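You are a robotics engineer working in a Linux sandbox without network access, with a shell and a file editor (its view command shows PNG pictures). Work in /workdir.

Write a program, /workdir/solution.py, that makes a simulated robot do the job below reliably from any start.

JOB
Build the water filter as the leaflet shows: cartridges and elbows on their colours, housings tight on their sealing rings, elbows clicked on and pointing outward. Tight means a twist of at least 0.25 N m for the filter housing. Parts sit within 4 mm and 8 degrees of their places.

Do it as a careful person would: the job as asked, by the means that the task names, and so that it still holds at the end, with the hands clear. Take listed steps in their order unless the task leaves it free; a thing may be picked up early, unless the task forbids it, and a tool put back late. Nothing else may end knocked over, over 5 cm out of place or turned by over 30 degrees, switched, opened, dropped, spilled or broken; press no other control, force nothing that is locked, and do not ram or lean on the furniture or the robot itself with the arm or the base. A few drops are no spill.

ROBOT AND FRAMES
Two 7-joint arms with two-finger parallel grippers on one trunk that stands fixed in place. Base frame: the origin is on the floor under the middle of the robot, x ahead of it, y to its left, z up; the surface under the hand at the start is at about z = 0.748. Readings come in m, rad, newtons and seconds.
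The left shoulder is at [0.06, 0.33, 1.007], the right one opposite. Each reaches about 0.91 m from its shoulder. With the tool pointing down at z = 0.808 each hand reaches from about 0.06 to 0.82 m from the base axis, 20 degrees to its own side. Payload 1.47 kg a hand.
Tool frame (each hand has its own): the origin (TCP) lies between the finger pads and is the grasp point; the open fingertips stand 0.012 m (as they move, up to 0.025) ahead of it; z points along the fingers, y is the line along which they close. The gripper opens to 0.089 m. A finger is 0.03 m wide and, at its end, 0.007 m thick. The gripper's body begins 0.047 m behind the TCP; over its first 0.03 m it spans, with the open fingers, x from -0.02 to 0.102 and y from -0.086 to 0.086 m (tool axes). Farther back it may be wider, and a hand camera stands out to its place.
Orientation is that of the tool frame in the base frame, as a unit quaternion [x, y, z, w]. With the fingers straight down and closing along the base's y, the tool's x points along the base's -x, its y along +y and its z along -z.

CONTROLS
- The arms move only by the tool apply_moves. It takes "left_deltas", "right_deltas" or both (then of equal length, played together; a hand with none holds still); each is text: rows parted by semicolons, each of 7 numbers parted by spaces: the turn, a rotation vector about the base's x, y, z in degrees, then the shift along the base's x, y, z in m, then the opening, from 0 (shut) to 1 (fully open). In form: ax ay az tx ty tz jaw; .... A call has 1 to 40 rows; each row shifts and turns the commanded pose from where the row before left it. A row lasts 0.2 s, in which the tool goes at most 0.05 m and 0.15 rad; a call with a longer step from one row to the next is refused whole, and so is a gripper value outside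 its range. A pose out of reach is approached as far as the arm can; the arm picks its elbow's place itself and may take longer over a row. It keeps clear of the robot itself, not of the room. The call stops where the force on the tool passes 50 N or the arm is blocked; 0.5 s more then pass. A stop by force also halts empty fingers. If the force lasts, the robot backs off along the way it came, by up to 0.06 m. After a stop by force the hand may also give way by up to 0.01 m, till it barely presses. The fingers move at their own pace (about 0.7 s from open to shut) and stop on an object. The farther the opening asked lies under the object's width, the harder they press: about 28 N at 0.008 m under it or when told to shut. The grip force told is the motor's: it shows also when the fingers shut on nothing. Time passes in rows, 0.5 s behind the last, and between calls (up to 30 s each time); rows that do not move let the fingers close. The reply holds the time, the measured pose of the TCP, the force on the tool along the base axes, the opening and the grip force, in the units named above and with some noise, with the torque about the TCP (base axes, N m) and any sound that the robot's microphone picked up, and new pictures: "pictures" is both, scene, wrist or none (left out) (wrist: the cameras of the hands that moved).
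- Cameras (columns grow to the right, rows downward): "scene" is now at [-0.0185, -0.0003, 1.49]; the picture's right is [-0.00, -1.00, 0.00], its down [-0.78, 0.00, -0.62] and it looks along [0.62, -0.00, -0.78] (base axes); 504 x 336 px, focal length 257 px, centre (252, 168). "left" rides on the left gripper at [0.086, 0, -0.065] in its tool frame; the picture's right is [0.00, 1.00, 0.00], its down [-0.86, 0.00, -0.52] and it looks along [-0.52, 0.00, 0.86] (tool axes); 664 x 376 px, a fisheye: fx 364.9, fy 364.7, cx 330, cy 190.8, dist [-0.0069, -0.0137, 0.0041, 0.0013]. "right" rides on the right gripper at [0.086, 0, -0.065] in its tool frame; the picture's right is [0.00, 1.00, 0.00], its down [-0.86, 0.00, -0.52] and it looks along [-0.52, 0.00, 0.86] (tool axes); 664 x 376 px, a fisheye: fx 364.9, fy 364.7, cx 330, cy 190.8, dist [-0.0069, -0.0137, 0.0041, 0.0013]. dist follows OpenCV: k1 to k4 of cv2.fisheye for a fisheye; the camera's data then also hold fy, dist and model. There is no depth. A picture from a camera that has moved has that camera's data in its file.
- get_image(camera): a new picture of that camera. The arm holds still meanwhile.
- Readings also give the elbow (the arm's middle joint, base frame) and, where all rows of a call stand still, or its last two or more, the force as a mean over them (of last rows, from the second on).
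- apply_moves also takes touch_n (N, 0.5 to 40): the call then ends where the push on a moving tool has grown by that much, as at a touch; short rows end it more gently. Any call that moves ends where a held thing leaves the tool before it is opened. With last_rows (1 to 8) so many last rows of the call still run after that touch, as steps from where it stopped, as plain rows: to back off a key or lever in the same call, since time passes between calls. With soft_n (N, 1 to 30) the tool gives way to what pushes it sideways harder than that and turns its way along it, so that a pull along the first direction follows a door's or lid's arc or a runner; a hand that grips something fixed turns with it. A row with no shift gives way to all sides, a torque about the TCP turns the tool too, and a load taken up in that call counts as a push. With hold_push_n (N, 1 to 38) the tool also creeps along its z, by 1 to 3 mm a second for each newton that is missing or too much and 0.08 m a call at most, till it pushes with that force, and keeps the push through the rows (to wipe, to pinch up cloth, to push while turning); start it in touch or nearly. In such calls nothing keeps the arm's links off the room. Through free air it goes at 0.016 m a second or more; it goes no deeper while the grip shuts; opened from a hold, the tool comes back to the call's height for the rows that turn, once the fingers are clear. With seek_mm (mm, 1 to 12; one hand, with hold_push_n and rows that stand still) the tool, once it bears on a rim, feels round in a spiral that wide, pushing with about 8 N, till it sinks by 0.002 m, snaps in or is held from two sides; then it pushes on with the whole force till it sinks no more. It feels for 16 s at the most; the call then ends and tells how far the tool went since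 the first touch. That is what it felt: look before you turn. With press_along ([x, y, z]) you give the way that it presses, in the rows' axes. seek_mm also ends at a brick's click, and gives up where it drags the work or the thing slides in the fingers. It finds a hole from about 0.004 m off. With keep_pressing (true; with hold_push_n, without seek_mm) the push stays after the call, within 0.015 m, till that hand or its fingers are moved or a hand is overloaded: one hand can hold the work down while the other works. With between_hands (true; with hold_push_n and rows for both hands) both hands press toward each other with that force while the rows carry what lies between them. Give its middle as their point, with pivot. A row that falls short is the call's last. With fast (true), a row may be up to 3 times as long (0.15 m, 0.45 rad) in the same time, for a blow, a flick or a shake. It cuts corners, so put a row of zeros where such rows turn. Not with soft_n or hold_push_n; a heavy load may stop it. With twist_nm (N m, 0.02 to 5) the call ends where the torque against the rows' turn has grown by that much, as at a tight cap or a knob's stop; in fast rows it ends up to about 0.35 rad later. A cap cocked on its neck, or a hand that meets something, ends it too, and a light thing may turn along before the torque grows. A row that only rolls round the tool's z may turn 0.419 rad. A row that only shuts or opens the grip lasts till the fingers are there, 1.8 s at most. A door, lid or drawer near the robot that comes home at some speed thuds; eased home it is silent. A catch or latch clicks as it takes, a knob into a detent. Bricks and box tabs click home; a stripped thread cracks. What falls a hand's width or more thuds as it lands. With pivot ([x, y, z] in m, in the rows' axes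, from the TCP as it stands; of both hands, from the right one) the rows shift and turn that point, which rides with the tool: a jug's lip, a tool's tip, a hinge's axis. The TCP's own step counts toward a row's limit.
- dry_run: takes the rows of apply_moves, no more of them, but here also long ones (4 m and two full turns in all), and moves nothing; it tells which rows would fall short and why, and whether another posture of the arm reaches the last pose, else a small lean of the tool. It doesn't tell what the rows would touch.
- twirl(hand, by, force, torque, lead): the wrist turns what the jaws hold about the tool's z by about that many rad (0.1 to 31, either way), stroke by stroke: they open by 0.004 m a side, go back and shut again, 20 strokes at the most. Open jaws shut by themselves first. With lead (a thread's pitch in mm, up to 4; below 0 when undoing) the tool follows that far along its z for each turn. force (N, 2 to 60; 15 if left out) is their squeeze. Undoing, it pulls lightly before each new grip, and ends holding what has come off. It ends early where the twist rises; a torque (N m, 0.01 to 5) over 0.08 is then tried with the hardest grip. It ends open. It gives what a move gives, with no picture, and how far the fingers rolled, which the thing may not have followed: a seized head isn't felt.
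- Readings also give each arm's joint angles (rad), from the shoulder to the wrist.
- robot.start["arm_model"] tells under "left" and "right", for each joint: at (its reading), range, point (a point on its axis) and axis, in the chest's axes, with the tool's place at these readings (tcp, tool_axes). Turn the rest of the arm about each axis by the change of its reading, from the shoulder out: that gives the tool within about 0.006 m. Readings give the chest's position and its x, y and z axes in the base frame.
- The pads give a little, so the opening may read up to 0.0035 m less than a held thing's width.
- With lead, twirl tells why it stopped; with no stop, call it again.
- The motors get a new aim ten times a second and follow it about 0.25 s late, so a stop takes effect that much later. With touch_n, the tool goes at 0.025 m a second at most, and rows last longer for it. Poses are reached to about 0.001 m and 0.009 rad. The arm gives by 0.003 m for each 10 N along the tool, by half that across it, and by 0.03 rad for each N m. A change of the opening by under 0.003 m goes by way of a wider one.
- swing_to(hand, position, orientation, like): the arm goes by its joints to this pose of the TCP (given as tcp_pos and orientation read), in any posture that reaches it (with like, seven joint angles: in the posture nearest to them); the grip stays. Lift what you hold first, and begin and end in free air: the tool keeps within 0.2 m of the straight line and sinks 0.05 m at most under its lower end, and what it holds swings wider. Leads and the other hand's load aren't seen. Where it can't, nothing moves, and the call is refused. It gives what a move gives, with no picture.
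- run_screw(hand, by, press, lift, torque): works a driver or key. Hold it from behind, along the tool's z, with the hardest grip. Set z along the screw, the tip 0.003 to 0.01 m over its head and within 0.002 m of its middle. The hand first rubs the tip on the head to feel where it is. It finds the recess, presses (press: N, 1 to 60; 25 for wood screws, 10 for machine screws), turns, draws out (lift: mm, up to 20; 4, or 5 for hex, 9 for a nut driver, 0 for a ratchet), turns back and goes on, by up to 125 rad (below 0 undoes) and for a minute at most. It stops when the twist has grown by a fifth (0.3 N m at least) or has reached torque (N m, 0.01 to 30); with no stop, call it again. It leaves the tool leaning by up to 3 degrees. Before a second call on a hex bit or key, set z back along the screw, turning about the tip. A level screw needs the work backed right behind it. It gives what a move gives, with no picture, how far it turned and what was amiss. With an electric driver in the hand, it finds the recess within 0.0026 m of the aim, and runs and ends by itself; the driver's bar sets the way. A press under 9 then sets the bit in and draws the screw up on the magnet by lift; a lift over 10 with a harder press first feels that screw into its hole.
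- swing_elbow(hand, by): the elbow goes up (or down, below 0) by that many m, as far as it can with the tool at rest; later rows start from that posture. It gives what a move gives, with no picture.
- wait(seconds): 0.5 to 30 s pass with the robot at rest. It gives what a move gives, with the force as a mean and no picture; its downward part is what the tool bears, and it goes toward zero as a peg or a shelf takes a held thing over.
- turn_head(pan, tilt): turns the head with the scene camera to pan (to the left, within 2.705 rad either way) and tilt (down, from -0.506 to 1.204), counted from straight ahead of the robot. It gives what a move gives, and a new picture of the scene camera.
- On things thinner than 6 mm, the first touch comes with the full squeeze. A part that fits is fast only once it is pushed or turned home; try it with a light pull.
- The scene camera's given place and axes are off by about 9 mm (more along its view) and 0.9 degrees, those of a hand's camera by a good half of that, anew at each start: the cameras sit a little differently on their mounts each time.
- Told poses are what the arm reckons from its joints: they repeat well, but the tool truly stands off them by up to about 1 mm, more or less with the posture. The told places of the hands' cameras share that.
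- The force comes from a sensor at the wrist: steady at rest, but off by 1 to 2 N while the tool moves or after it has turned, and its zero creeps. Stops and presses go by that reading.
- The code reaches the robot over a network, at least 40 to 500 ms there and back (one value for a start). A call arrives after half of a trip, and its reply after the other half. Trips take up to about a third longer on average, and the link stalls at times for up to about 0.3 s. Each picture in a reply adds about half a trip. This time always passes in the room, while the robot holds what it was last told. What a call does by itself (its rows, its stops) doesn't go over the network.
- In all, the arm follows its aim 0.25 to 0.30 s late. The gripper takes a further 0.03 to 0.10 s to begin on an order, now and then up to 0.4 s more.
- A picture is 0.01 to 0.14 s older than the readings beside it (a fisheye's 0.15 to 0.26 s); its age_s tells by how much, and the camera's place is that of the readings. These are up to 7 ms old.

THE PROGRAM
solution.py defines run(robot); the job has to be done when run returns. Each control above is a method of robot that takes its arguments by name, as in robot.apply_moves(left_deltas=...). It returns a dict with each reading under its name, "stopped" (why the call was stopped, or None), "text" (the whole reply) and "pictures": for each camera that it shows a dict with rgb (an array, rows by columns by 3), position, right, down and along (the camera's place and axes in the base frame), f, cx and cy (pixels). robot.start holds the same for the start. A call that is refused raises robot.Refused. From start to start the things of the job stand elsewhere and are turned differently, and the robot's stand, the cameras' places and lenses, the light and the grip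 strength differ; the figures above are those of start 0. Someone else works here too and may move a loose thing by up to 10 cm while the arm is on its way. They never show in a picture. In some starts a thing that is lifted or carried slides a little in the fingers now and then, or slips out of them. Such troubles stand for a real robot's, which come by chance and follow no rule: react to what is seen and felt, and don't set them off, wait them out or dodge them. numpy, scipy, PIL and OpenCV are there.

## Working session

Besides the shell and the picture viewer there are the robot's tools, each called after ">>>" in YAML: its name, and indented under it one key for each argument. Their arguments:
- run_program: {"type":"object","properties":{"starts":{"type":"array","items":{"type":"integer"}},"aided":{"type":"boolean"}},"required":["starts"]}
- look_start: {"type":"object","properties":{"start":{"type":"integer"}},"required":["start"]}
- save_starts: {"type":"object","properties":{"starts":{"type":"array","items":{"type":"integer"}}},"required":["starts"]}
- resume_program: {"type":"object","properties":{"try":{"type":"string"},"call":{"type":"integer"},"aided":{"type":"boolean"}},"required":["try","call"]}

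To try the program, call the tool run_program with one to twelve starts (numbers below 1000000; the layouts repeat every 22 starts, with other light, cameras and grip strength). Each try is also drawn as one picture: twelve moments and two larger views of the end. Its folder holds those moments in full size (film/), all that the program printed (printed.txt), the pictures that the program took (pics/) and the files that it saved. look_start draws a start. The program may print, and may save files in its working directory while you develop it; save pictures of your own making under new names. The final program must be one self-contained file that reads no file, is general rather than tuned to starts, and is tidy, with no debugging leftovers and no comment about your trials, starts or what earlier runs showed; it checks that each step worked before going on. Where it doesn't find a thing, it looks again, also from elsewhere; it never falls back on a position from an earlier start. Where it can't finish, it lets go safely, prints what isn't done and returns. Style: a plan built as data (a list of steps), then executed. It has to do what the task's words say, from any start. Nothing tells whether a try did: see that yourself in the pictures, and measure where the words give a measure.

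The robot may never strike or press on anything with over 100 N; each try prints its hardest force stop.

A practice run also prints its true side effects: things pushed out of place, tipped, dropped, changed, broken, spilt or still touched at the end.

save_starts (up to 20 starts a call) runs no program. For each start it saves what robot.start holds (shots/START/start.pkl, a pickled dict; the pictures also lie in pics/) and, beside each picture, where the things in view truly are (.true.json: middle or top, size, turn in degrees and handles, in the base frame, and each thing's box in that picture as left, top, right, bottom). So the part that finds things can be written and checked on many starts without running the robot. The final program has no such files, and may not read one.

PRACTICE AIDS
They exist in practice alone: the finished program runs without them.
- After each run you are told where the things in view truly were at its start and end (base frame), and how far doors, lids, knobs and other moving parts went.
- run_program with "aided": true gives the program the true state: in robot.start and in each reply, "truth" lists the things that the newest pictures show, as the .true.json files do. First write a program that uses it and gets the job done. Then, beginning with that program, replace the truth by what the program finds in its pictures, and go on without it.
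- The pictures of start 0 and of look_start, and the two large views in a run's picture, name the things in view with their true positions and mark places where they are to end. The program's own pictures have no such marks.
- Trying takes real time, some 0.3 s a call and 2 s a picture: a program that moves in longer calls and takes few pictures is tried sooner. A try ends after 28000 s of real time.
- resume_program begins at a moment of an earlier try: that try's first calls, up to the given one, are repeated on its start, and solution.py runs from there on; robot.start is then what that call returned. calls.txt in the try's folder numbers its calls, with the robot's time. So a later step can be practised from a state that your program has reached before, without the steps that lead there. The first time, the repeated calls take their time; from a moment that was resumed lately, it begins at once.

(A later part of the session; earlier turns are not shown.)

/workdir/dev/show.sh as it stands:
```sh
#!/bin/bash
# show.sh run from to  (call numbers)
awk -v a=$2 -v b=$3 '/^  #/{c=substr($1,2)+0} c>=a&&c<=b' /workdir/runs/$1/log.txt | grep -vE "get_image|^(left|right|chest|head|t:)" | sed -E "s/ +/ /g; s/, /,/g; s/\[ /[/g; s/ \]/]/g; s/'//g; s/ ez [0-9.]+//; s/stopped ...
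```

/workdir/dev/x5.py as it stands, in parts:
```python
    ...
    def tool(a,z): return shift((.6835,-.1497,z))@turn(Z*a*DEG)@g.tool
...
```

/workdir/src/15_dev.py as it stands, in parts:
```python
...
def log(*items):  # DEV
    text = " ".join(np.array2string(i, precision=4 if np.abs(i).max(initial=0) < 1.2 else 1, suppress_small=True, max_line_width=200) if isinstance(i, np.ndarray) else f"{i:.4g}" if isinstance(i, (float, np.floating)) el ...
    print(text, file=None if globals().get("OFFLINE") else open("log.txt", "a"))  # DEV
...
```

>>> run_program:
  starts: [22,23,24,25,26,27,28,29,30,31,32,33]
  aided: true

```text
start 22: the program ran to its end; ended at 1470 s after 425 calls; force stops 0; side effects: none; picture: runs/016_start22/film.png
truly, at the start (base frame, m): filter base middle [0.67, 0.04, 0.79], turned -90.0 degrees; sealing ring middle [0.525, 0.13, 0.77], turned -90.0 degrees; white filter cartridge middle [0.761, 0.141, 0.8], turned -176.0 degrees; sealing ring middle [0.525, 0.04, 0.77], turned -90.0 degrees; black filter cartridge middle [0.72, 0.405, 0.788], turned 33.0 degrees; sealing ring middle [0.525, -0.05, 0.77], turned -90.0 degrees; blue filter cartridge middle [0.478, 0.206, 0.8], turned 113.0 degrees; filter housing middle [0.405, -0.138, 0.777], turned 96.0 degrees; filter housing middle [0.757, -0.178, 0.809], turned 81.0 degrees; filter housing middle [0.556, -0.289, 0.809], turned -146.0 degrees; red elbow connector middle [0.45, -0.033, 0.764], turned -12.0 degrees; blue elbow connector middle [0.44, 0.12, 0.764], turned 0.0 degrees; green draining board middle [0.62, 0.04, 0.758], turned -90.0 degrees
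truly, at the end (base frame, m): filter base middle [0.67, 0.041, 0.79], turned -90.0 degrees; sealing ring middle [0.682, 0.13, 0.798], turned -159.0 degrees; white filter cartridge middle [0.682, 0.129, 0.836], turned -165.0 degrees; black filter cartridge middle [0.683, 0.041, 0.836], turned 23.0 degrees; sealing ring middle [0.682, -0.047, 0.798], turned -119.0 degrees; blue filter cartridge middle [0.683, -0.046, 0.836], turned 62.0 degrees; filter housing middle [0.682, 0.041, 0.85], turned 14.0 degrees; filter housing middle [0.682, 0.129, 0.85], turned -54.0 degrees; filter housing middle [0.683, -0.047, 0.85], turned -81.0 degrees; red elbow connector middle [0.649, 0.191, 0.816], turned -38.0 degrees; blue elbow connector middle [0.653, -0.11, 0.816], turned -89.0 degrees
red elbow on the red spigot: the red elbow was not seen home on its place
red elbow on the red spigot: the fingers did not get round the red elbow
red elbow on the red spigot: the red elbow was not seen where it was expected
red elbow on the red spigot: the red elbow was not seen where it was expected
red elbow on the red spigot: the red elbow was not seen where it was expected
red elbow on the red spigot: the red elbow was not seen where it was expected
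housing on the black neck: the filter base was not seen where it was expected
housing on the black neck: the housing turned without getting tight
Not done: red elbow on the red spigot

start 23: the program ran to its end; ended at 1051 s after 360 calls; force stops 0; side effects: none; picture: runs/016_start23/film.png
truly, at the start (base frame, m): filter base middle [0.68, 0.109, 0.79], turned -90.0 degrees; sealing ring middle [0.534, 0.198, 0.77], turned -90.0 degrees; white filter cartridge middle [0.853, 0.376, 0.766], turned 88.0 degrees; sealing ring middle [0.535, 0.108, 0.77], turned -90.0 degrees; black filter cartridge middle [0.441, 0.235, 0.788], turned 163.0 degrees; sealing ring middle [0.535, 0.018, 0.77], turned -90.0 degrees; blue filter cartridge middle [0.441, 0.321, 0.788], turned -161.0 degrees; filter housing middle [0.406, -0.141, 0.778], turned 93.0 degrees; filter housing middle [0.837, -0.198, 0.777], turned -94.0 degrees; filter housing middle [0.671, -0.302, 0.778], turned 180.0 degrees; red elbow connector middle [0.452, -0.073, 0.759], turned 89.0 degrees; blue elbow connector middle [0.762, 0.227, 0.776], turned -23.0 degrees; green draining board middle [0.63, 0.109, 0.758], turned -90.0 degrees
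truly, at the end (base frame, m): filter base middle [0.679, 0.108, 0.79], turned -90.0 degrees; sealing ring middle [0.691, 0.197, 0.798], turned -159.0 degrees; white filter cartridge middle [0.691, 0.197, 0.836], turned 17.0 degrees; sealing ring middle [0.691, 0.108, 0.798], turned -159.0 degrees; black filter cartridge middle [0.692, 0.109, 0.836], turned 174.0 degrees; sealing ring middle [0.691, 0.021, 0.798], turned -169.0 degrees; blue filter cartridge middle [0.692, 0.021, 0.836], turned 110.0 degrees; filter housing middle [0.369, -0.249, 0.778], turned 90.0 degrees; filter housing middle [0.691, 0.108, 0.85], turned -99.0 degrees; filter housing middle [0.691, 0.02, 0.85], turned 36.0 degrees; red elbow connector middle [0.661, 0.26, 0.816], turned -90.0 degrees; blue elbow connector middle [0.661, -0.043, 0.816], turned -90.0 degrees
red elbow on the red spigot: the red elbow did not meet the ground where it should
blue elbow on the blue spigot: the blue elbow was not made out between the fingers
blue elbow on the blue spigot: a move was refused: row 1 steps farther than a row can; nothing moved
blue elbow on the blue spigot: a move was refused: row 1 steps farther than a row can; nothing moved
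black cartridge on the black neck: the black cartridge was not seen where it was expected
housing on the white neck: the housing was not seen where it was expected
housing on the white neck: the housing was not seen where it was expected
housing on the white neck: the housing was not seen where it was expected
housing on the white neck: the housing was not seen where it was expected
housing on the white neck: the housing was not seen where it was expected
housing on the white neck: the housing was not seen where it was expected
Not done: housing on the white neck

start 24: the program ran to its end; ended at 73 s after 27 calls; force stops 0; side effects: none; picture: runs/016_start24/film.png
truly, at the start (base frame, m): filter base middle [0.67, 0.025, 0.79], turned -89.0 degrees; sealing ring middle [0.523, 0.113, 0.77], turned -89.0 degrees; white filter cartridge middle [0.504, 0.291, 0.8], turned -75.0 degrees; sealing ring middle [0.525, 0.023, 0.77], turned -89.0 degrees; black filter cartridge middle [0.723, 0.251, 0.8], turned 80.0 degrees; sealing ring middle [0.526, -0.067, 0.77], turned -89.0 degrees; blue filter cartridge middle [0.472, 0.41, 0.766], turned 3.0 degrees; filter housing middle [0.619, -0.382, 0.778], turned 0.0 degrees; filter housing middle [0.73, -0.213, 0.809], turned -138.0 degrees; filter housing middle [0.397, -0.22, 0.777], turned -89.0 degrees; red elbow connector middle [0.744, -0.291, 0.776], turned -132.0 degrees; blue elbow connector middle [0.555, 0.257, 0.776], turned -64.0 degrees; green draining board middle [0.62, 0.025, 0.758], turned -89.0 degrees
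truly, at the end (base frame, m): filter base middle [0.67, 0.025, 0.79], turned -89.0 degrees; sealing ring middle [0.523, 0.113, 0.77], turned -89.0 degrees; white filter cartridge middle [0.504, 0.291, 0.8], turned -75.0 degrees; sealing ring middle [0.525, 0.023, 0.77], turned -89.0 degrees; black filter cartridge middle [0.723, 0.251, 0.8], turned 80.0 degrees; sealing ring middle [0.526, -0.067, 0.77], turned -89.0 degrees; blue filter cartridge middle [0.472, 0.41, 0.766], turned 3.0 degrees; filter housing middle [0.619, -0.382, 0.778], turned 0.0 degrees; filter housing middle [0.73, -0.213, 0.809], turned -138.0 degrees; filter housing middle [0.397, -0.22, 0.777], turned -89.0 degrees; red elbow connector middle [0.744, -0.291, 0.776], turned -132.0 degrees; blue elbow connector middle [0.555, 0.257, 0.776], turned -64.0 degrees; green draining board middle [0.62, 0.025, 0.758], turned -89.0 degrees; water filter leaflet middle [0.908, 0.071, 0.881], turned -88.0 degrees
CRASH Setback('the table, the board or the leaflet was not seen')

start 25: the program ran to its end; ended at 1910 s after 698 calls; force stops 0; side effects: none; picture: runs/016_start25/film.png
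truly, at the start (base frame, m): filter base middle [0.715, -0.051, 0.79], turned -87.0 degrees; sealing ring middle [0.566, 0.031, 0.77], turned -87.0 degrees; white filter cartridge middle [0.452, -0.076, 0.766], turned -83.0 degrees; sealing ring middle [0.57, -0.059, 0.77], turned -87.0 degrees; black filter cartridge middle [0.772, 0.356, 0.788], turned 49.0 degrees; sealing ring middle [0.575, -0.149, 0.77], turned -87.0 degrees; blue filter cartridge middle [0.632, 0.218, 0.8], turned -102.0 degrees; filter housing middle [0.738, -0.416, 0.797], turned -77.0 degrees; filter housing middle [0.619, -0.335, 0.809], turned 30.0 degrees; filter housing middle [0.46, -0.283, 0.778], turned -80.0 degrees; red elbow connector middle [0.743, -0.284, 0.776], turned 37.0 degrees; blue elbow connector middle [0.483, 0.09, 0.757], turned -85.0 degrees; green draining board middle [0.665, -0.054, 0.758], turned -87.0 degrees
truly, at the end (base frame, m): filter base middle [0.713, -0.049, 0.79], turned -87.0 degrees; sealing ring middle [0.721, 0.039, 0.798], turned -114.0 degrees; white filter cartridge middle [0.721, 0.039, 0.836], turned 156.0 degrees; sealing ring middle [0.725, -0.049, 0.798], turned -63.0 degrees; black filter cartridge middle [0.726, -0.048, 0.836], turned 44.0 degrees; sealing ring middle [0.731, -0.136, 0.798], turned -123.0 degrees; blue filter cartridge middle [0.731, -0.136, 0.836], turned -109.0 degrees; filter housing middle [0.731, -0.136, 0.85], turned -19.0 degrees; filter housing middle [0.725, -0.048, 0.85], turned 69.0 degrees; filter housing middle [0.72, 0.039, 0.85], turned 112.0 degrees; red elbow connector middle [0.686, 0.101, 0.815], turned -87.0 degrees; blue elbow connector middle [0.705, -0.202, 0.816], turned -86.0 degrees
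black cartridge on the black neck: the left arm fell short of a pose
black cartridge on the black neck: the black cartridge did not meet the ground where it should
housing on the white neck: the housing turned without getting tight
housing on the white neck: the housing turned without getting tight
housing on the white neck: the housing turned without getting tight
housing on the white neck: the housing turned without getting tight
The water filter is built.

start 26: the program ran to its end; ended at 1054 s after 358 calls; force stops 0; side effects: none; picture: runs/016_start26/film.png
truly, at the start (base frame, m): filter base middle [0.717, 0.095, 0.79], turned -90.0 degrees; sealing ring middle [0.571, 0.184, 0.77], turned -90.0 degrees; white filter cartridge middle [0.47, 0.08, 0.788], turned -41.0 degrees; sealing ring middle [0.572, 0.094, 0.77], turned -90.0 degrees; black filter cartridge middle [0.876, 0.392, 0.766], turned 93.0 degrees; sealing ring middle [0.572, 0.004, 0.77], turned -90.0 degrees; blue filter cartridge middle [0.664, 0.305, 0.8], turned -45.0 degrees; filter housing middle [0.709, -0.276, 0.797], turned 6.0 degrees; filter housing middle [0.734, -0.156, 0.809], turned 94.0 degrees; filter housing middle [0.556, -0.136, 0.809], turned -130.0 degrees; red elbow connector middle [0.814, 0.09, 0.776], turned 124.0 degrees; blue elbow connector middle [0.525, 0.342, 0.776], turned 128.0 degrees
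truly, at the end (base frame, m): filter base middle [0.716, 0.094, 0.79], turned -89.0 degrees; sealing ring middle [0.727, 0.182, 0.798], turned -48.0 degrees; white filter cartridge middle [0.727, 0.183, 0.836], turned -30.0 degrees; black filter cartridge middle [0.727, 0.094, 0.836], turned 35.0 degrees; blue filter cartridge middle [0.728, 0.006, 0.836], turned 27.0 degrees; filter housing middle [0.729, 0.006, 0.85], turned -28.0 degrees; filter housing middle [0.728, 0.094, 0.85], turned 160.0 degrees; filter housing middle [0.727, 0.182, 0.85], turned -79.0 degrees; red elbow connector middle [0.693, 0.243, 0.816], turned -17.0 degrees; blue elbow connector middle [0.7, -0.058, 0.816], turned -90.0 degrees
housing on the white neck: the left hand stopped in row 10 (left hand): the held thing left the tool; the commanded pose is now the measured one
The water filter is built.

start 27: the program ran to its end; ended at 2422 s after 971 calls; force stops 0; side effects: none; picture: runs/016_start27/film.png
truly, at the start (base frame, m): filter base middle [0.672, 0.017, 0.79], turned -89.0 degrees; sealing ring middle [0.526, 0.105, 0.77], turned -89.0 degrees; white filter cartridge middle [0.422, 0.161, 0.788], turned -122.0 degrees; sealing ring middle [0.527, 0.015, 0.77], turned -89.0 degrees; black filter cartridge middle [0.604, 0.307, 0.8], turned 117.0 degrees; sealing ring middle [0.528, -0.075, 0.77], turned -89.0 degrees; blue filter cartridge middle [0.757, 0.221, 0.8], turned 179.0 degrees; filter housing middle [0.69, -0.393, 0.778], turned 8.0 degrees; filter housing middle [0.424, -0.216, 0.777], turned -95.0 degrees; filter housing middle [0.576, -0.257, 0.809], turned -133.0 degrees; red elbow connector middle [0.43, -0.078, 0.764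], turned -49.0 degrees; blue elbow connector middle [0.741, 0.393, 0.764], turned -164.0 degrees; green draining board middle [0.622, 0.016, 0.758], turned -89.0 degrees
truly, at the end (base frame, m): filter base middle [0.671, 0.018, 0.79], turned -89.0 degrees; sealing ring middle [0.682, 0.106, 0.798], turned -166.0 degrees; white filter cartridge middle [0.682, 0.106, 0.836], turned 149.0 degrees; sealing ring middle [0.683, 0.018, 0.807], turned -167.0 degrees; black filter cartridge middle [0.604, 0.307, 0.8], turned 117.0 degrees; sealing ring middle [0.683, 0.019, 0.812], turned -88.0 degrees; blue filter cartridge middle [0.757, 0.221, 0.8], turned 179.0 degrees; filter housing middle [0.69, -0.393, 0.778], turned 8.0 degrees; filter housing middle [0.424, -0.213, 0.777], turned -95.0 degrees; filter housing middle [0.681, 0.106, 0.85], turned 132.0 degrees; red elbow connector middle [0.65, 0.169, 0.816], turned -90.0 degrees; blue elbow connector middle [0.659, -0.133, 0.816], turned -41.0 degrees
blue elbow on the blue spigot: the blue elbow was not made out between the fingers
blue elbow on the blue spigot: a move was refused: row 1 steps farther than a row can; nothing moved
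blue elbow on the blue spigot: the blue elbow was not made out between the fingers
blue elbow on the blue spigot: the fingers did not get round the blue elbow
blue elbow on the blue spigot: the blue elbow was not seen where it was expected
blue elbow on the blue spigot: the blue elbow was not seen where it was expected
ring on the black neck: the ring was not seen home on its place
ring on the black neck: the ring was not made out between the fingers
ring on the black neck: the ring was not seen home on its place
ring on the black neck: no ring was found
ring on the black neck: no ring was found
ring on the black neck: no ring was found
ring on the blue neck: no ring was found
ring on the blue neck: no ring was found
ring on the blue neck: no ring was found
ring on the blue neck: no ring was found
ring on the blue neck: no ring was found
ring on the blue neck: no ring was found
housing on the white neck: the filter base was not seen where it was expected
Not done: blue elbow on the blue spigot
Not done: ring on the black neck
Not done: ring on the blue neck
Not done: black cartridge on the black neck
Not done: blue cartridge on the blue neck
Not done: housing on the black neck
Not done: housing on the blue neck

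start 28: the program ran to its end; ended at 1235 s after 387 calls; force stops 0; side effects: none; picture: runs/016_start28/film.png
truly, at the start (base frame, m): filter base middle [0.675, 0.014, 0.79], turned -90.0 degrees; sealing ring middle [0.53, 0.104, 0.77], turned -90.0 degrees; white filter cartridge middle [0.583, 0.235, 0.8], turned 28.0 degrees; sealing ring middle [0.53, 0.014, 0.77], turned -90.0 degrees; black filter cartridge middle [0.419, 0.222, 0.765], turned 92.0 degrees; sealing ring middle [0.53, -0.076, 0.77], turned -90.0 degrees; blue filter cartridge middle [0.487, 0.314, 0.8], turned 48.0 degrees; filter housing middle [0.419, -0.262, 0.777], turned 86.0 degrees; filter housing middle [0.81, -0.352, 0.777], turned 45.0 degrees; filter housing middle [0.414, -0.062, 0.797], turned -152.0 degrees; red elbow connector middle [0.427, 0.022, 0.764], turned -139.0 degrees; blue elbow connector middle [0.453, 0.151, 0.757], turned 88.0 degrees; green draining board middle [0.625, 0.014, 0.758], turned -90.0 degrees
truly, at the end (base frame, m): filter base middle [0.676, 0.014, 0.79], turned -90.0 degrees; sealing ring middle [0.688, 0.101, 0.798], turned -168.0 degrees; white filter cartridge middle [0.687, 0.102, 0.836], turned -31.0 degrees; black filter cartridge middle [0.688, 0.014, 0.836], turned -65.0 degrees; blue filter cartridge middle [0.688, -0.075, 0.836], turned -61.0 degrees; filter housing middle [0.688, 0.102, 0.85], turned -175.0 degrees; filter housing middle [0.688, -0.074, 0.85], turned -126.0 degrees; filter housing middle [0.688, 0.014, 0.85], turned 144.0 degrees; red elbow connector middle [0.657, 0.165, 0.815], turned -89.0 degrees; blue elbow connector middle [0.548, -0.192, 0.776], turned -11.0 degrees
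red elbow on the red spigot: the red elbow was not made out between the fingers
blue elbow on the blue spigot: the blue elbow was not made out between the fingers
blue elbow on the blue spigot: the blue elbow was not made out between the fingers
blue elbow on the blue spigot: the blue elbow was not seen where it was expected
blue elbow on the blue spigot: the blue elbow was not made out between the fingers
blue elbow on the blue spigot: a move was refused: row 1 steps farther than a row can; nothing moved
blue elbow on the blue spigot: a move was refused: row 1 steps farther than a row can; nothing moved
housing on the white neck: the right arm fell short of a pose
housing on the white neck: the right arm fell short of a pose
Not done: blue elbow on the blue spigot

start 29: the program ran to its end; ended at 1014 s after 339 calls; force stops 0; side effects: none; picture: runs/016_start29/film.png
truly, at the start (base frame, m): filter base middle [0.67, -0.06, 0.79], turned -90.0 degrees; sealing ring middle [0.525, 0.03, 0.77], turned -90.0 degrees; white filter cartridge middle [0.5, 0.221, 0.8], turned 45.0 degrees; sealing ring middle [0.525, -0.06, 0.77], turned -90.0 degrees; black filter cartridge middle [0.608, 0.302, 0.788], turned -67.0 degrees; sealing ring middle [0.525, -0.15, 0.77], turned -90.0 degrees; blue filter cartridge middle [0.525, 0.108, 0.8], turned -69.0 degrees; filter housing middle [0.54, -0.376, 0.809], turned 57.0 degrees; filter housing middle [0.403, -0.26, 0.777], turned -85.0 degrees; filter housing middle [0.823, -0.389, 0.777], turned -109.0 degrees; red elbow connector middle [0.646, -0.271, 0.776], turned -77.0 degrees; blue elbow connector middle [0.44, -0.104, 0.764], turned 17.0 degrees; green draining board middle [0.62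, -0.06, 0.758], turned -90.0 degrees; water filter leaflet middle [0.89, -0.066, 0.881], turned -90.0 degrees
truly, at the end (base frame, m): filter base middle [0.668, -0.059, 0.79], turned -90.0 degrees; sealing ring middle [0.68, 0.029, 0.798], turned -75.0 degrees; white filter cartridge middle [0.68, 0.029, 0.836], turned 45.0 degrees; sealing ring middle [0.681, -0.059, 0.798], turned -50.0 degrees; black filter cartridge middle [0.681, -0.059, 0.836], turned -57.0 degrees; blue filter cartridge middle [0.681, -0.148, 0.836], turned -148.0 degrees; filter housing middle [0.68, 0.029, 0.85], turned 150.0 degrees; filter housing middle [0.68, -0.059, 0.85], turned -172.0 degrees; filter housing middle [0.68, -0.147, 0.85], turned -84.0 degrees; red elbow connector middle [0.65, 0.093, 0.816], turned -90.0 degrees; blue elbow connector middle [0.65, -0.21, 0.815], turned -90.0 degrees
The water filter is built.

start 30: the program ran to its end; ended at 1761 s after 573 calls; force stops 0; side effects: none; picture: runs/016_start30/film.png
truly, at the start (base frame, m): filter base middle [0.681, 0.04, 0.79], turned -90.0 degrees; sealing ring middle [0.536, 0.129, 0.77], turned -90.0 degrees; white filter cartridge middle [0.421, 0.161, 0.765], turned -90.0 degrees; sealing ring middle [0.536, 0.039, 0.77], turned -90.0 degrees; black filter cartridge middle [0.662, 0.299, 0.8], turned 170.0 degrees; sealing ring middle [0.536, -0.051, 0.77], turned -90.0 degrees; blue filter cartridge middle [0.536, 0.334, 0.8], turned 86.0 degrees; filter housing middle [0.538, -0.195, 0.809], turned -11.0 degrees; filter housing middle [0.723, -0.371, 0.777], turned 175.0 degrees; filter housing middle [0.613, -0.34, 0.777], turned 0.0 degrees; red elbow connector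 middle [0.442, -0.058, 0.764], turned 26.0 degrees; blue elbow connector middle [0.514, 0.268, 0.776], turned 173.0 degrees; green draining board middle [0.631, 0.039, 0.758], turned -90.0 degrees
truly, at the end (base frame, m): filter base middle [0.681, 0.04, 0.79], turned -90.0 degrees; sealing ring middle [0.692, 0.128, 0.798], turned -49.0 degrees; white filter cartridge middle [0.693, 0.128, 0.836], turned 151.0 degrees; black filter cartridge middle [0.694, 0.04, 0.836], turned 149.0 degrees; sealing ring middle [0.34, 0.281, 0.75], turned -125.0 degrees; blue filter cartridge middle [0.34, -0.006, 0.788], turned -83.0 degrees; filter housing middle [0.693, 0.04, 0.85], turned 31.0 degrees; filter housing middle [0.723, -0.371, 0.777], turned 175.0 degrees; filter housing middle [0.419, -0.261, 0.797], turned 107.0 degrees; red elbow connector middle [0.68, 0.203, 0.813], turned -116.0 degrees; blue elbow connector middle [0.401, -0.055, 0.76], turned 114.0 degrees
red elbow on the red spigot: the left hand stopped in row 17 (left hand): the held thing left the tool; the commanded pose is now the measured one
red elbow on the red spigot: the right hand stopped in row 23 (right hand): the held thing left the tool; the commanded pose is now the measured one
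red elbow on the red spigot: the red elbow did not go over the rim of its seat
red elbow on the red spigot: a move was refused: row 1 steps farther than a row can; nothing moved
red elbow on the red spigot: the red elbow was not seen home on its place
red elbow on the red spigot: the red elbow was not seen where it was expected
blue elbow on the blue spigot: the blue elbow was not made out between the fingers
blue elbow on the blue spigot: the blue elbow was not seen where it was expected
blue elbow on the blue spigot: the blue elbow was not made out between the fingers
blue elbow on the blue spigot: the blue elbow was not seen where it was expected
blue elbow on the blue spigot: the blue elbow was not made out between the fingers
blue elbow on the blue spigot: the right hand stopped in row 25 (right hand): the held thing left the tool; the commanded pose is now the measured one
ring on the black neck: the left arm fell short of a pose
ring on the black neck: the left arm fell short of a pose
ring on the blue neck: the ring was not made out between the fingers
ring on the blue neck: the ring was not seen where it was expected
ring on the blue neck: no way was found to bring the ring to the base
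ring on the blue neck: the white cartridge was not seen where it was expected
ring on the blue neck: the left hand stopped in row 7 (left hand): the held thing left the tool; the commanded pose is now the measured one
ring on the blue neck: no way was found to bring the ring to the base
housing on the white neck: the right arm fell short of a pose
housing on the white neck: the filter base was not seen where it was expected
housing on the white neck: the filter base was not seen where it was expected
housing on the white neck: the housing did not meet the ground where it should
housing on the white neck: the filter base was not seen where it was expected
housing on the white neck: the filter base was not seen where it was expected
Not done: red elbow on the red spigot
Not done: blue elbow on the blue spigot
Not done: ring on the blue neck
Not done: blue cartridge on the blue neck
Not done: housing on the white neck
Not done: housing on the blue neck

start 31: the program ran to its end; ended at 1208 s after 348 calls; force stops 0; side effects: none; picture: runs/016_start31/film.png
truly, at the start (base frame, m): filter base middle [0.67, 0.14, 0.79], turned -90.0 degrees; sealing ring middle [0.525, 0.23, 0.77], turned -90.0 degrees; white filter cartridge middle [0.601, 0.425, 0.8], turned 159.0 degrees; sealing ring middle [0.525, 0.14, 0.77], turned -90.0 degrees; black filter cartridge middle [0.622, 0.514, 0.788], turned 104.0 degrees; sealing ring middle [0.525, 0.05, 0.77], turned -90.0 degrees; blue filter cartridge middle [0.767, 0.036, 0.8], turned 160.0 degrees; filter housing middle [0.564, -0.121, 0.809], turned 4.0 degrees; filter housing middle [0.681, -0.126, 0.809], turned 73.0 degrees; filter housing middle [0.401, -0.137, 0.777], turned 89.0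 degrees; red elbow connector middle [0.483, -0.029, 0.776], turned 75.0 degrees; blue elbow connector middle [0.447, 0.264, 0.764], turned 84.0 degrees; green draining board middle [0.62, 0.14, 0.758], turned -90.0 degrees
truly, at the end (base frame, m): filter base middle [0.671, 0.141, 0.79], turned -90.0 degrees; sealing ring middle [0.683, 0.229, 0.798], turned -149.0 degrees; white filter cartridge middle [0.684, 0.23, 0.836], turned 149.0 degrees; black filter cartridge middle [0.683, 0.141, 0.836], turned 144.0 degrees; sealing ring middle [0.682, 0.052, 0.798], turned -170.0 degrees; blue filter cartridge middle [0.683, 0.053, 0.836], turned 179.0 degrees; filter housing middle [0.683, 0.229, 0.85], turned 57.0 degrees; filter housing middle [0.683, 0.141, 0.85], turned 36.0 degrees; filter housing middle [0.683, 0.053, 0.85], turned -90.0 degrees; red elbow connector middle [0.654, 0.293, 0.816], turned -90.0 degrees; blue elbow connector middle [0.652, -0.01, 0.816], turned -90.0 degrees
ring on the black neck: the ring was not seen home on its place
The water filter is built.

start 32: the program ran to its end; ended at 1371 s after 422 calls; force stops 0; side effects: none; picture: runs/016_start32/film.png
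truly, at the start (base frame, m): filter base middle [0.67, 0.09, 0.79], turned -90.0 degrees; sealing ring middle [0.525, 0.18, 0.77], turned -90.0 degrees; white filter cartridge middle [0.492, 0.361, 0.8], turned -97.0 degrees; sealing ring middle [0.525, 0.09, 0.77], turned -90.0 degrees; black filter cartridge middle [0.435, 0.298, 0.788], turned 148.0 degrees; sealing ring middle [0.525, 0.0, 0.77], turned -90.0 degrees; blue filter cartridge middle [0.574, 0.332, 0.8], turned -160.0 degrees; filter housing middle [0.437, 0.054, 0.797], turned -45.0 degrees; filter housing middle [0.484, -0.191, 0.809], turned -169.0 degrees; filter housing middle [0.725, -0.132, 0.809], turned -90.0 degrees; red elbow connector middle [0.575, -0.263, 0.757], turned 2.0 degrees; blue elbow connector middle [0.538, 0.437, 0.757], turned -171.0 degrees; green draining board middle [0.62, 0.09, 0.758], turned -90.0 degrees
truly, at the end (base frame, m): filter base middle [0.664, 0.078, 0.79], turned -93.0 degrees; sealing ring middle [0.681, 0.166, 0.798], turned -161.0 degrees; white filter cartridge middle [0.68, 0.166, 0.836], turned -63.0 degrees; black filter cartridge middle [0.677, 0.078, 0.836], turned 145.0 degrees; blue filter cartridge middle [0.672, -0.01, 0.836], turned -162.0 degrees; filter housing middle [0.676, 0.078, 0.85], turned 36.0 degrees; filter housing middle [0.681, 0.165, 0.85], turned -146.0 degrees; filter housing middle [0.671, -0.01, 0.85], turned -29.0 degrees; red elbow connector middle [0.654, 0.23, 0.816], turned -93.0 degrees; blue elbow connector middle [0.638, -0.072, 0.816], turned -93.0 degrees
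red elbow on the red spigot: the red elbow was not made out between the fingers
red elbow on the red spigot: a move was refused: row 1 steps farther than a row can; nothing moved
housing on the black neck: the filter base was not seen where it was expected
housing on the white neck: the housing turned without getting tight
The water filter is built.

start 33: the program ran to its end; ended at 2397 s after 1028 calls; force stops 0; side effects: none; picture: runs/016_start33/film.png
truly, at the start (base frame, m): filter base middle [0.67, 0.04, 0.79], turned -90.0 degrees; sealing ring middle [0.525, 0.13, 0.77], turned -90.0 degrees; white filter cartridge middle [0.636, 0.344, 0.8], turned -21.0 degrees; sealing ring middle [0.525, 0.04, 0.77], turned -90.0 degrees; black filter cartridge middle [0.828, 0.348, 0.765], turned -90.0 degrees; sealing ring middle [0.525, -0.05, 0.77], turned -90.0 degrees; blue filter cartridge middle [0.55, 0.34, 0.8], turned 135.0 degrees; filter housing middle [0.426, -0.057, 0.797], turned -173.0 degrees; filter housing middle [0.493, -0.164, 0.809], turned 169.0 degrees; filter housing middle [0.725, -0.182, 0.809], turned -90.0 degrees; red elbow connector middle [0.754, -0.309, 0.757], turned 9.0 degrees; blue elbow connector middle [0.463, 0.071, 0.764], turned 14.0 degrees; green draining board middle [0.62, 0.04, 0.758], turned -90.0 degrees
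truly, at the end (base frame, m): filter base middle [0.67, 0.04, 0.79], turned -90.0 degrees; sealing ring middle [0.682, 0.128, 0.798], turned -159.0 degrees; white filter cartridge middle [0.682, 0.128, 0.836], turned -21.0 degrees; sealing ring middle [0.682, 0.041, 0.798], turned -170.0 degrees; black filter cartridge middle [0.827, 0.275, 0.765], turned -87.0 degrees; sealing ring middle [0.682, -0.047, 0.807], turned -120.0 degrees; blue filter cartridge middle [0.353, -0.004, 0.788], turned -11.0 degrees; filter housing middle [0.343, -0.195, 0.797], turned 97.0 degrees; filter housing middle [0.365, 0.295, 0.778], turned 30.0 degrees; filter housing middle [0.533, -0.225, 0.809], turned -139.0 degrees; red elbow connector middle [0.652, 0.192, 0.815], turned -90.0 degrees; blue elbow connector middle [0.652, -0.111, 0.815], turned -89.0 degrees; green draining board middle [0.62, 0.04, 0.758], turned -90.0 degrees
ring on the blue neck: the ring was not seen home on its place
ring on the blue neck: no ring was found
ring on the blue neck: no way was found to bring the ring to the base
ring on the blue neck: no way was found to bring the ring to the base
ring on the blue neck: the right hand stopped in row 8 (right hand): the held thing left the tool; the commanded pose is now the measured one
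ring on the blue neck: no ring was found
black cartridge on the black neck: the left hand stopped in row 8 (left hand): the held thing left the tool; the commanded pose is now the measured one
black cartridge on the black neck: no way was found to bring the black cartridge to the base
black cartridge on the black neck: the left hand stopped in row 9 (left hand): the held thing left the tool; the commanded pose is now the measured one
black cartridge on the black neck: the housing stood elsewhere than thought
black cartridge on the black neck: the housing did not meet the ground where it should
black cartridge on the black neck: no way was found to bring the black cartridge to the base
housing on the white neck: the left arm fell short of a pose
housing on the white neck: the left arm fell short of a pose
housing on the white neck: the left arm fell short of a pose
housing on the white neck: the left arm fell short of a pose
housing on the white neck: the left arm fell short of a pose
housing on the white neck: the left arm fell short of a pose
CRASH Setback('the left arm fell short of a pose')
```

```bash
cd /workdir; cat > dev/sb.sh <<'E'
#!/bin/bash
# setbacks with call numbers
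for r in "$@"; do for d in /workdir/runs/$r*; do echo -n "$(basename $d): "; awk '/^  #/{c=substr($1,2)+0} /^SETBACK/{s=$0; sub(/SETBACK (the )?/,"",s); sub(/stopped in row.*left the tool.*/,"SLIP",s); sub(/was not /,"!",s); printf "%d %s; ",c,substr(s,1,26)}' $d/log.txt; echo; done; done
E
cat > dev/s.sh <<'E'
#!/bin/bash
/workdir/dev/show.sh $1 $2 $3 ${4:-230} | sed -E 's/\{touch_n: ([0-9.]+)\}/f\1/; s/twist_nm/tw/; s/hold_push_n/hp/; s/TRUE err/E/; s/stopped in row ([0-9]+) \([a-z]+ hand\):/STOP \1/; s/ Mz -?0.0[012]? / /; s/0\.([0-9])/.\1/g; s/[a-z]+ hand out of reach,approached as far as the arm can/OOR/; s/the torque grew by the amount asked/TQ/'
E
chmod +x dev/*.sh; dev/sb.sh 016; dev/s.sh 016_start22 28 52
```

```text
016_start22: 72 red elbow !seen home on it; 75 fingers did not get round ; 77 red elbow !seen where it w; 79 red elbow !seen where it w; 81 red elbow !seen where it w; 83 red elbow !seen where it w; 193 filter base !seen where it; 268 housing turned without get; 
016_start23: 47 red elbow did not meet the; 76 blue elbow !made out betwe; 82 a move was refused: row 1 ; 84 a move was refused: row 1 ; 162 black cartridge !seen wher; 262 housing !seen where it was; 268 housing !seen where it was; 274 housing !seen where it was; 280 housing !seen where it was; 286 housing !seen where it was; 292 housing !seen where it was; 
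016_start24: 
016_start25: 157 left arm fell short of a p; 161 black cartridge did not me; 362 housing turned without get; 448 housing turned without get; 532 housing turned without get; 615 housing turned without get; 
016_start26: 222 left hand SLIP; 
016_start27: 65 blue elbow !made out betwe; 71 a move was refused: row 1 ; 86 blue elbow !made out betwe; 91 fingers did not get round ; 93 blue elbow !seen where it ; 95 blue elbow !seen where it ; 127 ring !seen home on its pla; 187 ring !made out between the; 241 ring !seen home on its pla; 287 no ring was found; 337 no ring was found; 387 no ring was found; 437 no ring was found; 487 no ring was found; 537 no ring was found; 587 no ring was found; 637 no ring was found; 687 no ring was found; 807 filter base !seen where it; 
016_start28: 35 red elbow !made out betwee; 74 blue elbow !made out betwe; 87 blue elbow !made out betwe; 93 blue elbow !seen where it ; 106 blue elbow !made out betwe; 112 a move was refused: row 1 ; 114 a move was refused: row 1 ; 265 right arm fell short of a ; 266 right arm fell short of a ; 
016_start29: 
016_start30: 31 left hand SLIP; 49 right hand SLIP; 83 red elbow did not go over ; 90 a move was refused: row 1 ; 122 red elbow !seen home on it; 124 red elbow !seen where it w; 144 blue elbow !made out betwe; 150 blue elbow !seen where it ; 163 blue elbow !made out betwe; 169 blue elbow !seen where it ; 181 blue elbow !made out betwe; 182 right hand SLIP; 217 left arm fell short of a p; 228 left arm fell short of a p; 257 ring !made out between the; 264 ring !seen where it was ex; 337 no way was found to bring ; 339 white cartridge !seen wher; 348 left hand SLIP; 413 no way was found to bring ; 506 right arm fell short of a ; 516 filter base !seen where it; 530 filter base !seen where it; 538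 housing did not meet the g; 548 filter base !seen where it; 563 filter base !seen where it; 
016_start31: 90 ring !seen home on its pla; 
016_start32: 46 red elbow !made out betwee; 53 a move was refused: row 1 ; 189 filter base !seen where it; 336 housing turned without get; 
016_start33: 128 ring !seen home on its pla; 174 no ring was found; 271 no way was found to bring ; 331 no way was found to bring ; 376 right hand SLIP; 422 no ring was found; 533 left hand SLIP; 646 no way was found to bring ; 727 left hand SLIP; 799 housing stood elsewhere th; 865 housing did not meet the g; 975 no way was found to bring ; 1022 left arm fell short of a p; 1023 left arm fell short of a p; 1024 left arm fell short of a p; 1025 left arm fell short of a p; 1026 left arm fell short of a p; 1027 left arm fell short of a p; 
 #29 r n13 p [.6803,-.3198,1.0676] F [3.6,.1,1.6] w .0888 .1 T[.45,-.033,.764] 0/-12
 #31 r n13 p [.6806,-.0799,1.0667] F [3.3,.1,1.9] Mz -.03 w .0888 0 T[.45,-.033,.764] 0/-12
 #33 r n13 p [.4398,-.0806,1.0676] F [3.6,.3,1.9] Mz -.05 w .0888 0 T[.45,-.033,.764] 0/-12
review red elbow .555
review white cartridge .877
review blue cartridge .846
review ring .901
review ring .918
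review ring .940
review housing .684
review housing .748
review housing .685
found blue elbow .662 [.44 .118 .746] [.002 -.003 1.]
leg red elbow left tilt 30 w .02 cost .620 .240 3.95 to [.34 .18 .748] [0. 0. 1.] False
 #35 r n16 p [.3001,-.4192,1.0494] F [3.2,.3,2.1] w .0888 .1 T[.45,-.033,.764] 0/-12
 #36 l n23 p [.4504,-.0335,.8246] F [2.4,-6.3,1.2] Mz .49 w .0296 0 T[.45,-.033,.764] 0/-12
 #37 l n3 p [.4513,-.0324,.8258] F [2.5,-6.3,1.3] Mz .5 w .0296 0 T[.45,-.033,.764] 0/-12
confirm red elbow .741 [-3.9 .6 .5] [1.4 -.1 .4] E [-.7 -.1 .1] at [.45,-.033,.764] tilt 0/1.2 yaw -12.0
 #39 l n11 f5 p [.4476,-.0325,.7818] F [.3,-.1,.3] w .0296 0 T[.45,-.033,.764] 0/-12
 #40 l n2 p [.4477,-.0325,.7819] F [.2,.1,.5] w .02 27.7 T[.45,-.033,.765] 0/-12
 #41 l n32 p [.3448,.185,.8075] F [-1.1,3.3,-.3] Mz .14 w .02 28.2 T[.344,.183,.79] 1/-120
 #42 l n3 p [.3427,.1837,.8077] F [-1.0,3.3,.0] Mz .14 w .02 28.1 T[.342,.182,.79] 1/-120
inspect red elbow .825 [-1.1 -1.5 -1.2] [-.818 .57 -.103] E [1. 1.1 .5] at [.342,.182,.79] tilt 1/1.1 yaw -12.0
 #44 l n5 p [.3413,.1836,.79] F [-1.1,3.2,.2] Mz .13 w .02 27.6 T[.341,.182,.772] 0/-120
 #45 l n21 f2.5 p [.3418,.1834,.782] F [.1,.3,-.1] w .02 27.7 TOUCH 7 T[.341,.182,.765] 0/-120
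 #46 l n2 p [.3408,.1836,.782] F [.0,.0,.0] w .0301 0 T[.341,.182,.764] 0/-120
 #47 l n7 p [.34,.1838,.8266] F [.1,.3,.0] w .0301 0 T[.341,.182,.764] 0/-120
leg red elbow left tilt 0 w .02 cost .054 1.035 1.089 to [.655 .187 .806] [0. 0. 1.] True
 #48 l n39 p [.3395,.1779,.8291] F [1.3,-.9,-.3] Mz .05 w .0301 .1 T[.341,.182,.764] 0/-120
 #49 l n3 p [.3406,.1797,.8285] F [1.5,-1.1,-.2] Mz .05 w .0301 0 T[.341,.182,.764] 0/-120
confirm red elbow .738 [-.011 -.996 .857] [.372 -.163 .106] E [1.3 -.3 1.4] at [.341,.182,.764] tilt 0/.3 yaw -12.0
 #51 l n11 f5 p [.3405,.1793,.7842] F [-.1,.0,-.1] w .0301 0 T[.341,.182,.764] 0/-120
 #52 l n2 p [.3406,.1793,.7843] F [.1,.4,-.1] w .02 27.9 T[.342,.181,.765] 0/-120
```

```bash
cd /workdir; sed -i 's/s\/0\\.(\[0-9\])\/.\\1\/g/s\/([^0-9])0\\.([0-9])\/\\1.\\2\/g/' dev/s.sh; dev/s.sh 016_start22 53 75 | grep -v "^line"; dev/s.sh 016_start22 191 194; dev/s.sh 016_start22 210 285 | grep -E "tw|lower|sought|stroke|turned|VERIFY"
```

```text
 #53 l n21 p [.6558,.1885,.8629] F [-.3,.9,-.1] w .02 27.5 T[.656,.191,.844] 1/-89
inspect red elbow .754 [-.112 .676 -.296] [.289 .115 .078] E [.7 .2 .3] at [.656,.191,.844] tilt 1/.3 yaw -89.0
sight base .794 [-2.7 -0. -.2] [-.077 .053 -.074] E [.7 -.1 -.2] [.67,.04,.79] -90.0
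 #55 l n5 p [.6522,.1893,.8515] F [-.5,.6,-.1] w .02 28.1 T[.652,.192,.832] 1/-89
inspect red elbow .591 [-1.5 1.2 1.9] [-.6 -2.1 48.] E [3.9 -3.7 -1.1] at [.652,.192,.832] tilt 1/1.9 yaw -89.0
sight base .746 [-.169 .564 -.230] [-.110 .015 -.140] E [.5 .5 -.2] [.67,.04,.79] -90.0
 #57 l n28 p [.65,.1891,.8539] F [-1.4,2.5,-.7] Mz -.04 w .02 27.9 T[.648,.191,.834] 1/-42
inspect red elbow .624 [-.678 -.310 .622] [.232 -.326 1.198] E [5.2 -.2 -1.3] at [.648,.191,.834] tilt 1/.6 yaw -42.0
sight base .760 [.65 -.193 -.314] [-.176 .085 .054] E [1.1 .3 -.3] [.67,.04,.79] -90.0
 #59 l n5 p [.6498,.1899,.8542] F [-1.8,2.3,-.7] Mz -.05 w .02 28.1 T[.647,.192,.835] 2/-41
 #60 l n17 f3 p [.6504,.1894,.8492] F [.1,-.1,.8] w .02 28.2 TOUCH 7 T[.648,.192,.83] 2/-41
lowered red elbow .016
 #61 l n3 {hp: 5,seek_mm: 4} p [.6518,.1877,.8411] F [.8,-.2,.6] w .02 28 STOP 3 it sank and bears again,or is held from two sides {the left tool went since the first touch: [.0012,-0
sought red elbow .008
 #62 l n10 {hp: 15} p [.6523,.1871,.8382] F [-7.8,2.4,15.1] w .02 28.2 T[.65,.19,.819] 4/-41
 #63 l n10 {hp: 20} p [.6523,.1872,.8346] F [-10.7,3.1,19.8] w .02 28 {heard: snap} T[.65,.19,.816] 3/-40
 #64 l n10 f3 p [.6522,.1872,.8346] F [.1,-.1,.3] w .02 28.2 TOUCH 2 T[.65,.19,.816] 3/-40
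inspect red elbow .628 [1. -.2 -2.8] [.2 4.3 -5.4] E [3.4 .7 .2] at [.65,.19,.816] tilt 3/3.4 yaw -40.0
sight base .8 [.094 .212 .168] [-.045 .030 .005] E [1.2 .5 .2] [.67,.04,.79] -90.0
 #66 l n7 p [.6522,.1872,.8347] F [.9,-.6,-.3] w .02 28.1 T[.65,.19,.816] 3/-46
inspect red elbow .610 [.336 .249 -.190] [.2 -.4 7.5] E [4. .7 .5] at [.65,.19,.816] tilt 3/3.4 yaw -46.0
sight base .826 [.508 -.057 .208] [-.001 -.045 .247] E [1.7 .4 .2] [.67,.04,.79] -90.0
 #68 l n8 p [.6521,.1872,.8348] F [2.8,-.3,-1.2] Mz -.04 w .02 28.2 T[.65,.19,.816] 3/-38
inspect red elbow .655 [.162 .030 .102] [.045 -.032 .890] E [3.5 1. .5] at [.65,.19,.816] tilt 3/3.1 yaw -38.0
sight base .799 [-.590 .132 .110] [-.073 .049 -.275] E [1.1 .6 .1] [.67,.04,.79] -90.0
 #70 l n2 p [.6516,.1873,.8343] F [-.3,-.2,-.5] w .0301 0 T[.65,.19,.816] 2/-38
 #71 l n6 p [.6505,.1873,.8793] F [.0,-.1,-.7] w .0301 0 T[.65,.19,.816] 2/-38
sight base .815 [-.159 -.363 -.302] [-.142 .166 .009] E [1. .2 -.3] [.67,.04,.79] -90.0
VERIFY red elbow .399 .379 [-1.5 -.1 1.1] [.1 0. 7.3] E [3.3 .4 -.5] at [.65,.19,.816] tilt 2/.3 yaw -38.0
SETBACK the red elbow was not seen home on its place
leg red elbow left tilt 0 w .02 cost 1.594 1.594 3.189 to [.653 .186 .799] [.002 .000 1.] True
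 #73 l n17 p [.6535,.187,.8798] F [.9,-1.3,-.2] Mz .03 w .0301 .2 T[.65,.19,.816] 2/-38
confirm red elbow .467 [-.8 1.2 1.2] [.325 .884 -.707] E [2.7 1.6 1.4] at [.65,.19,.816] tilt 2/1.1 yaw -38.0
 #75 l n11 f5 p [.653,.1876,.8513] F [-1.0,.2,.1] w .0301 .1 TOUCH 8 T[.649,.19,.816] 1/-38
SETBACK the fingers did not get round the red elbow
leg red elbow left tilt -30 w .02 cost 1.777 1.777 3.554 to [.652 .188 .800] [.017 -.005 .999] True
 #191 r n2 p [.7552,-.1764,.8439] F [.2,.2,.2] w .0589 28.1 T[.757,-.178,.809] 0/81
 #192 r n25 p [.6806,.037,.9794] F [.1,-.2,-.2] w .0589 27.4 T[.682,.038,.945] 1/151
inspect housing .587 [-1.6 1.2 .3] [-.293 -1.153 -.169] E [.4 -1.2 -4.8] at [.682,.038,.945] tilt 1/1.2 yaw 151.0
sight base .375 [.792 -.396 -.910] [-.072 -.017 -.135] E [1.9 -1. -.9] [.67,.04,.79] -90.0
SETBACK the filter base was not seen where it was expected
 #194 r n14 p [.5719,-.0306,.9879] F [.4,-.1,-.4] w .0589 27.7 T[.574,-.031,.954] 1/111
lowered housing .013
stroke -1.224 left 0 180
 #222 l n40 {hp: 4,tw: .15} p [.6828,.0376,.8909] F [1.0,-5.3,3.7] Mz .04 w .0584 27.9 T[.682,.04,.856] 0/-95
 #223 l n12 {hp: 4,tw: .15} p [.6808,.0374,.8904] F [-5.5,-7.3,4.4] Mz .03 w .0584 28.6 T[.682,.04,.856] 0/-136
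 #228 l n40 {hp: 4,tw: .15} p [.6826,.0381,.8905] F [-1.0,-4.8,4.2] Mz .05 w .0584 27.8 T[.682,.04,.857] 0/-93
 #229 l n12 {hp: 4,tw: .15} p [.6811,.0381,.8898] F [-7.3,-5.9,4.3] Mz .03 w .0584 27.8 T[.682,.04,.856] 0/-134
 #234 l n40 {hp: 4,tw: .15} p [.6827,.0388,.8905] F [-.7,-3.4,3.4] Mz .04 w .0589 27.8 T[.682,.04,.857] 0/-103
 #235 l n12 {hp: 4,tw: .15} p [.6815,.0389,.8899] F [-2.0,-6.7,4.4] w .0589 27.5 T[.682,.04,.856] 0/-144
 #240 l n40 {hp: 4,tw: .15} p [.683,.0383,.8911] F [-3.2,-2.4,4.7] Mz .04 w .0584 27.7 T[.682,.04,.856] 0/-129
 #241 l n12 {hp: 4,tw: .15} p [.6813,.0381,.8904] F [-5.5,-6.4,4.7] w .0584 27.6 T[.682,.04,.856] 0/-171
 #246 l n40 {hp: 4,tw: .15} p [.6829,.0382,.8896] F [-1.8,-3.7,4.1] Mz .05 w .0589 27.6 T[.682,.04,.856] 0/-142
 #247 l n12 {hp: 4,tw: .15} p [.6811,.0384,.8893] F [-6.0,-6.8,4.2] w .0589 28.1 T[.682,.04,.856] 0/177
 #252 l n40 {hp: 4,tw: .15} p [.6831,.0387,.8905] F [-1.0,-5.1,3.6] Mz .05 w .0589 27.8 T[.682,.04,.856] 0/-159
 #253 l n12 {hp: 4,tw: .15} p [.6813,.0385,.8899] F [-5.7,-7.2,4.0] w .0589 26.9 T[.682,.04,.856] 0/160
 #258 l n40 {hp: 4,tw: .15} p [.6828,.0393,.8913] F [-4.0,-2.5,4.3] Mz .04 w .0589 27.8 T[.682,.04,.856] 0/179
 #259 l n12 {hp: 4,tw: .15} p [.6817,.0395,.891] F [-7.6,-4.0,4.6] w .0589 27.7 T[.682,.041,.855] 0/137
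 #264 l n40 {hp: 4,tw: .15} p [.6831,.0392,.8899] F [2.1,-3.8,4.3] Mz .03 w .0584 27.2 T[.682,.041,.855] 0/140
 #265 l n12 {hp: 4,tw: .15} p [.6818,.0392,.8896] F [-2.8,-5.5,4.3] w .0584 27.6 T[.682,.041,.855] 0/99
turned 1433
SETBACK the housing turned without getting tight
stroke -1.224 left 0 180
 #273 l n40 {hp: 4,tw: .15} p [.6828,.0392,.8903] F [.4,-4.8,4.1] Mz .05 w .0589 27.6 T[.682,.041,.855] 0/89
 #274 l n12 {hp: 4,tw: .15} p [.6815,.0392,.8899] F [-2.3,-7.3,4.3] w .0589 27.4 T[.682,.041,.854] 0/47
 #279 l n40 {hp: 4,tw: .15} p [.6827,.04,.8903] F [-1.9,-4.4,3.4] Mz .04 w .0584 27.6 T[.682,.041,.854] 0/49
 #280 l n12 {hp: 4,tw: .15} p [.6818,.0399,.8896] F [-4.3,-5.8,3.6] Mz .03 w .0584 27.6 T[.682,.041,.854] 0/8
 #285 l n40 {hp: 4,tw: .15} p [.6828,.0404,.891] F [2.0,-6.3,3.2] Mz .05 w .0589 27.8 T[.682,.041,.854] 0/-11
```

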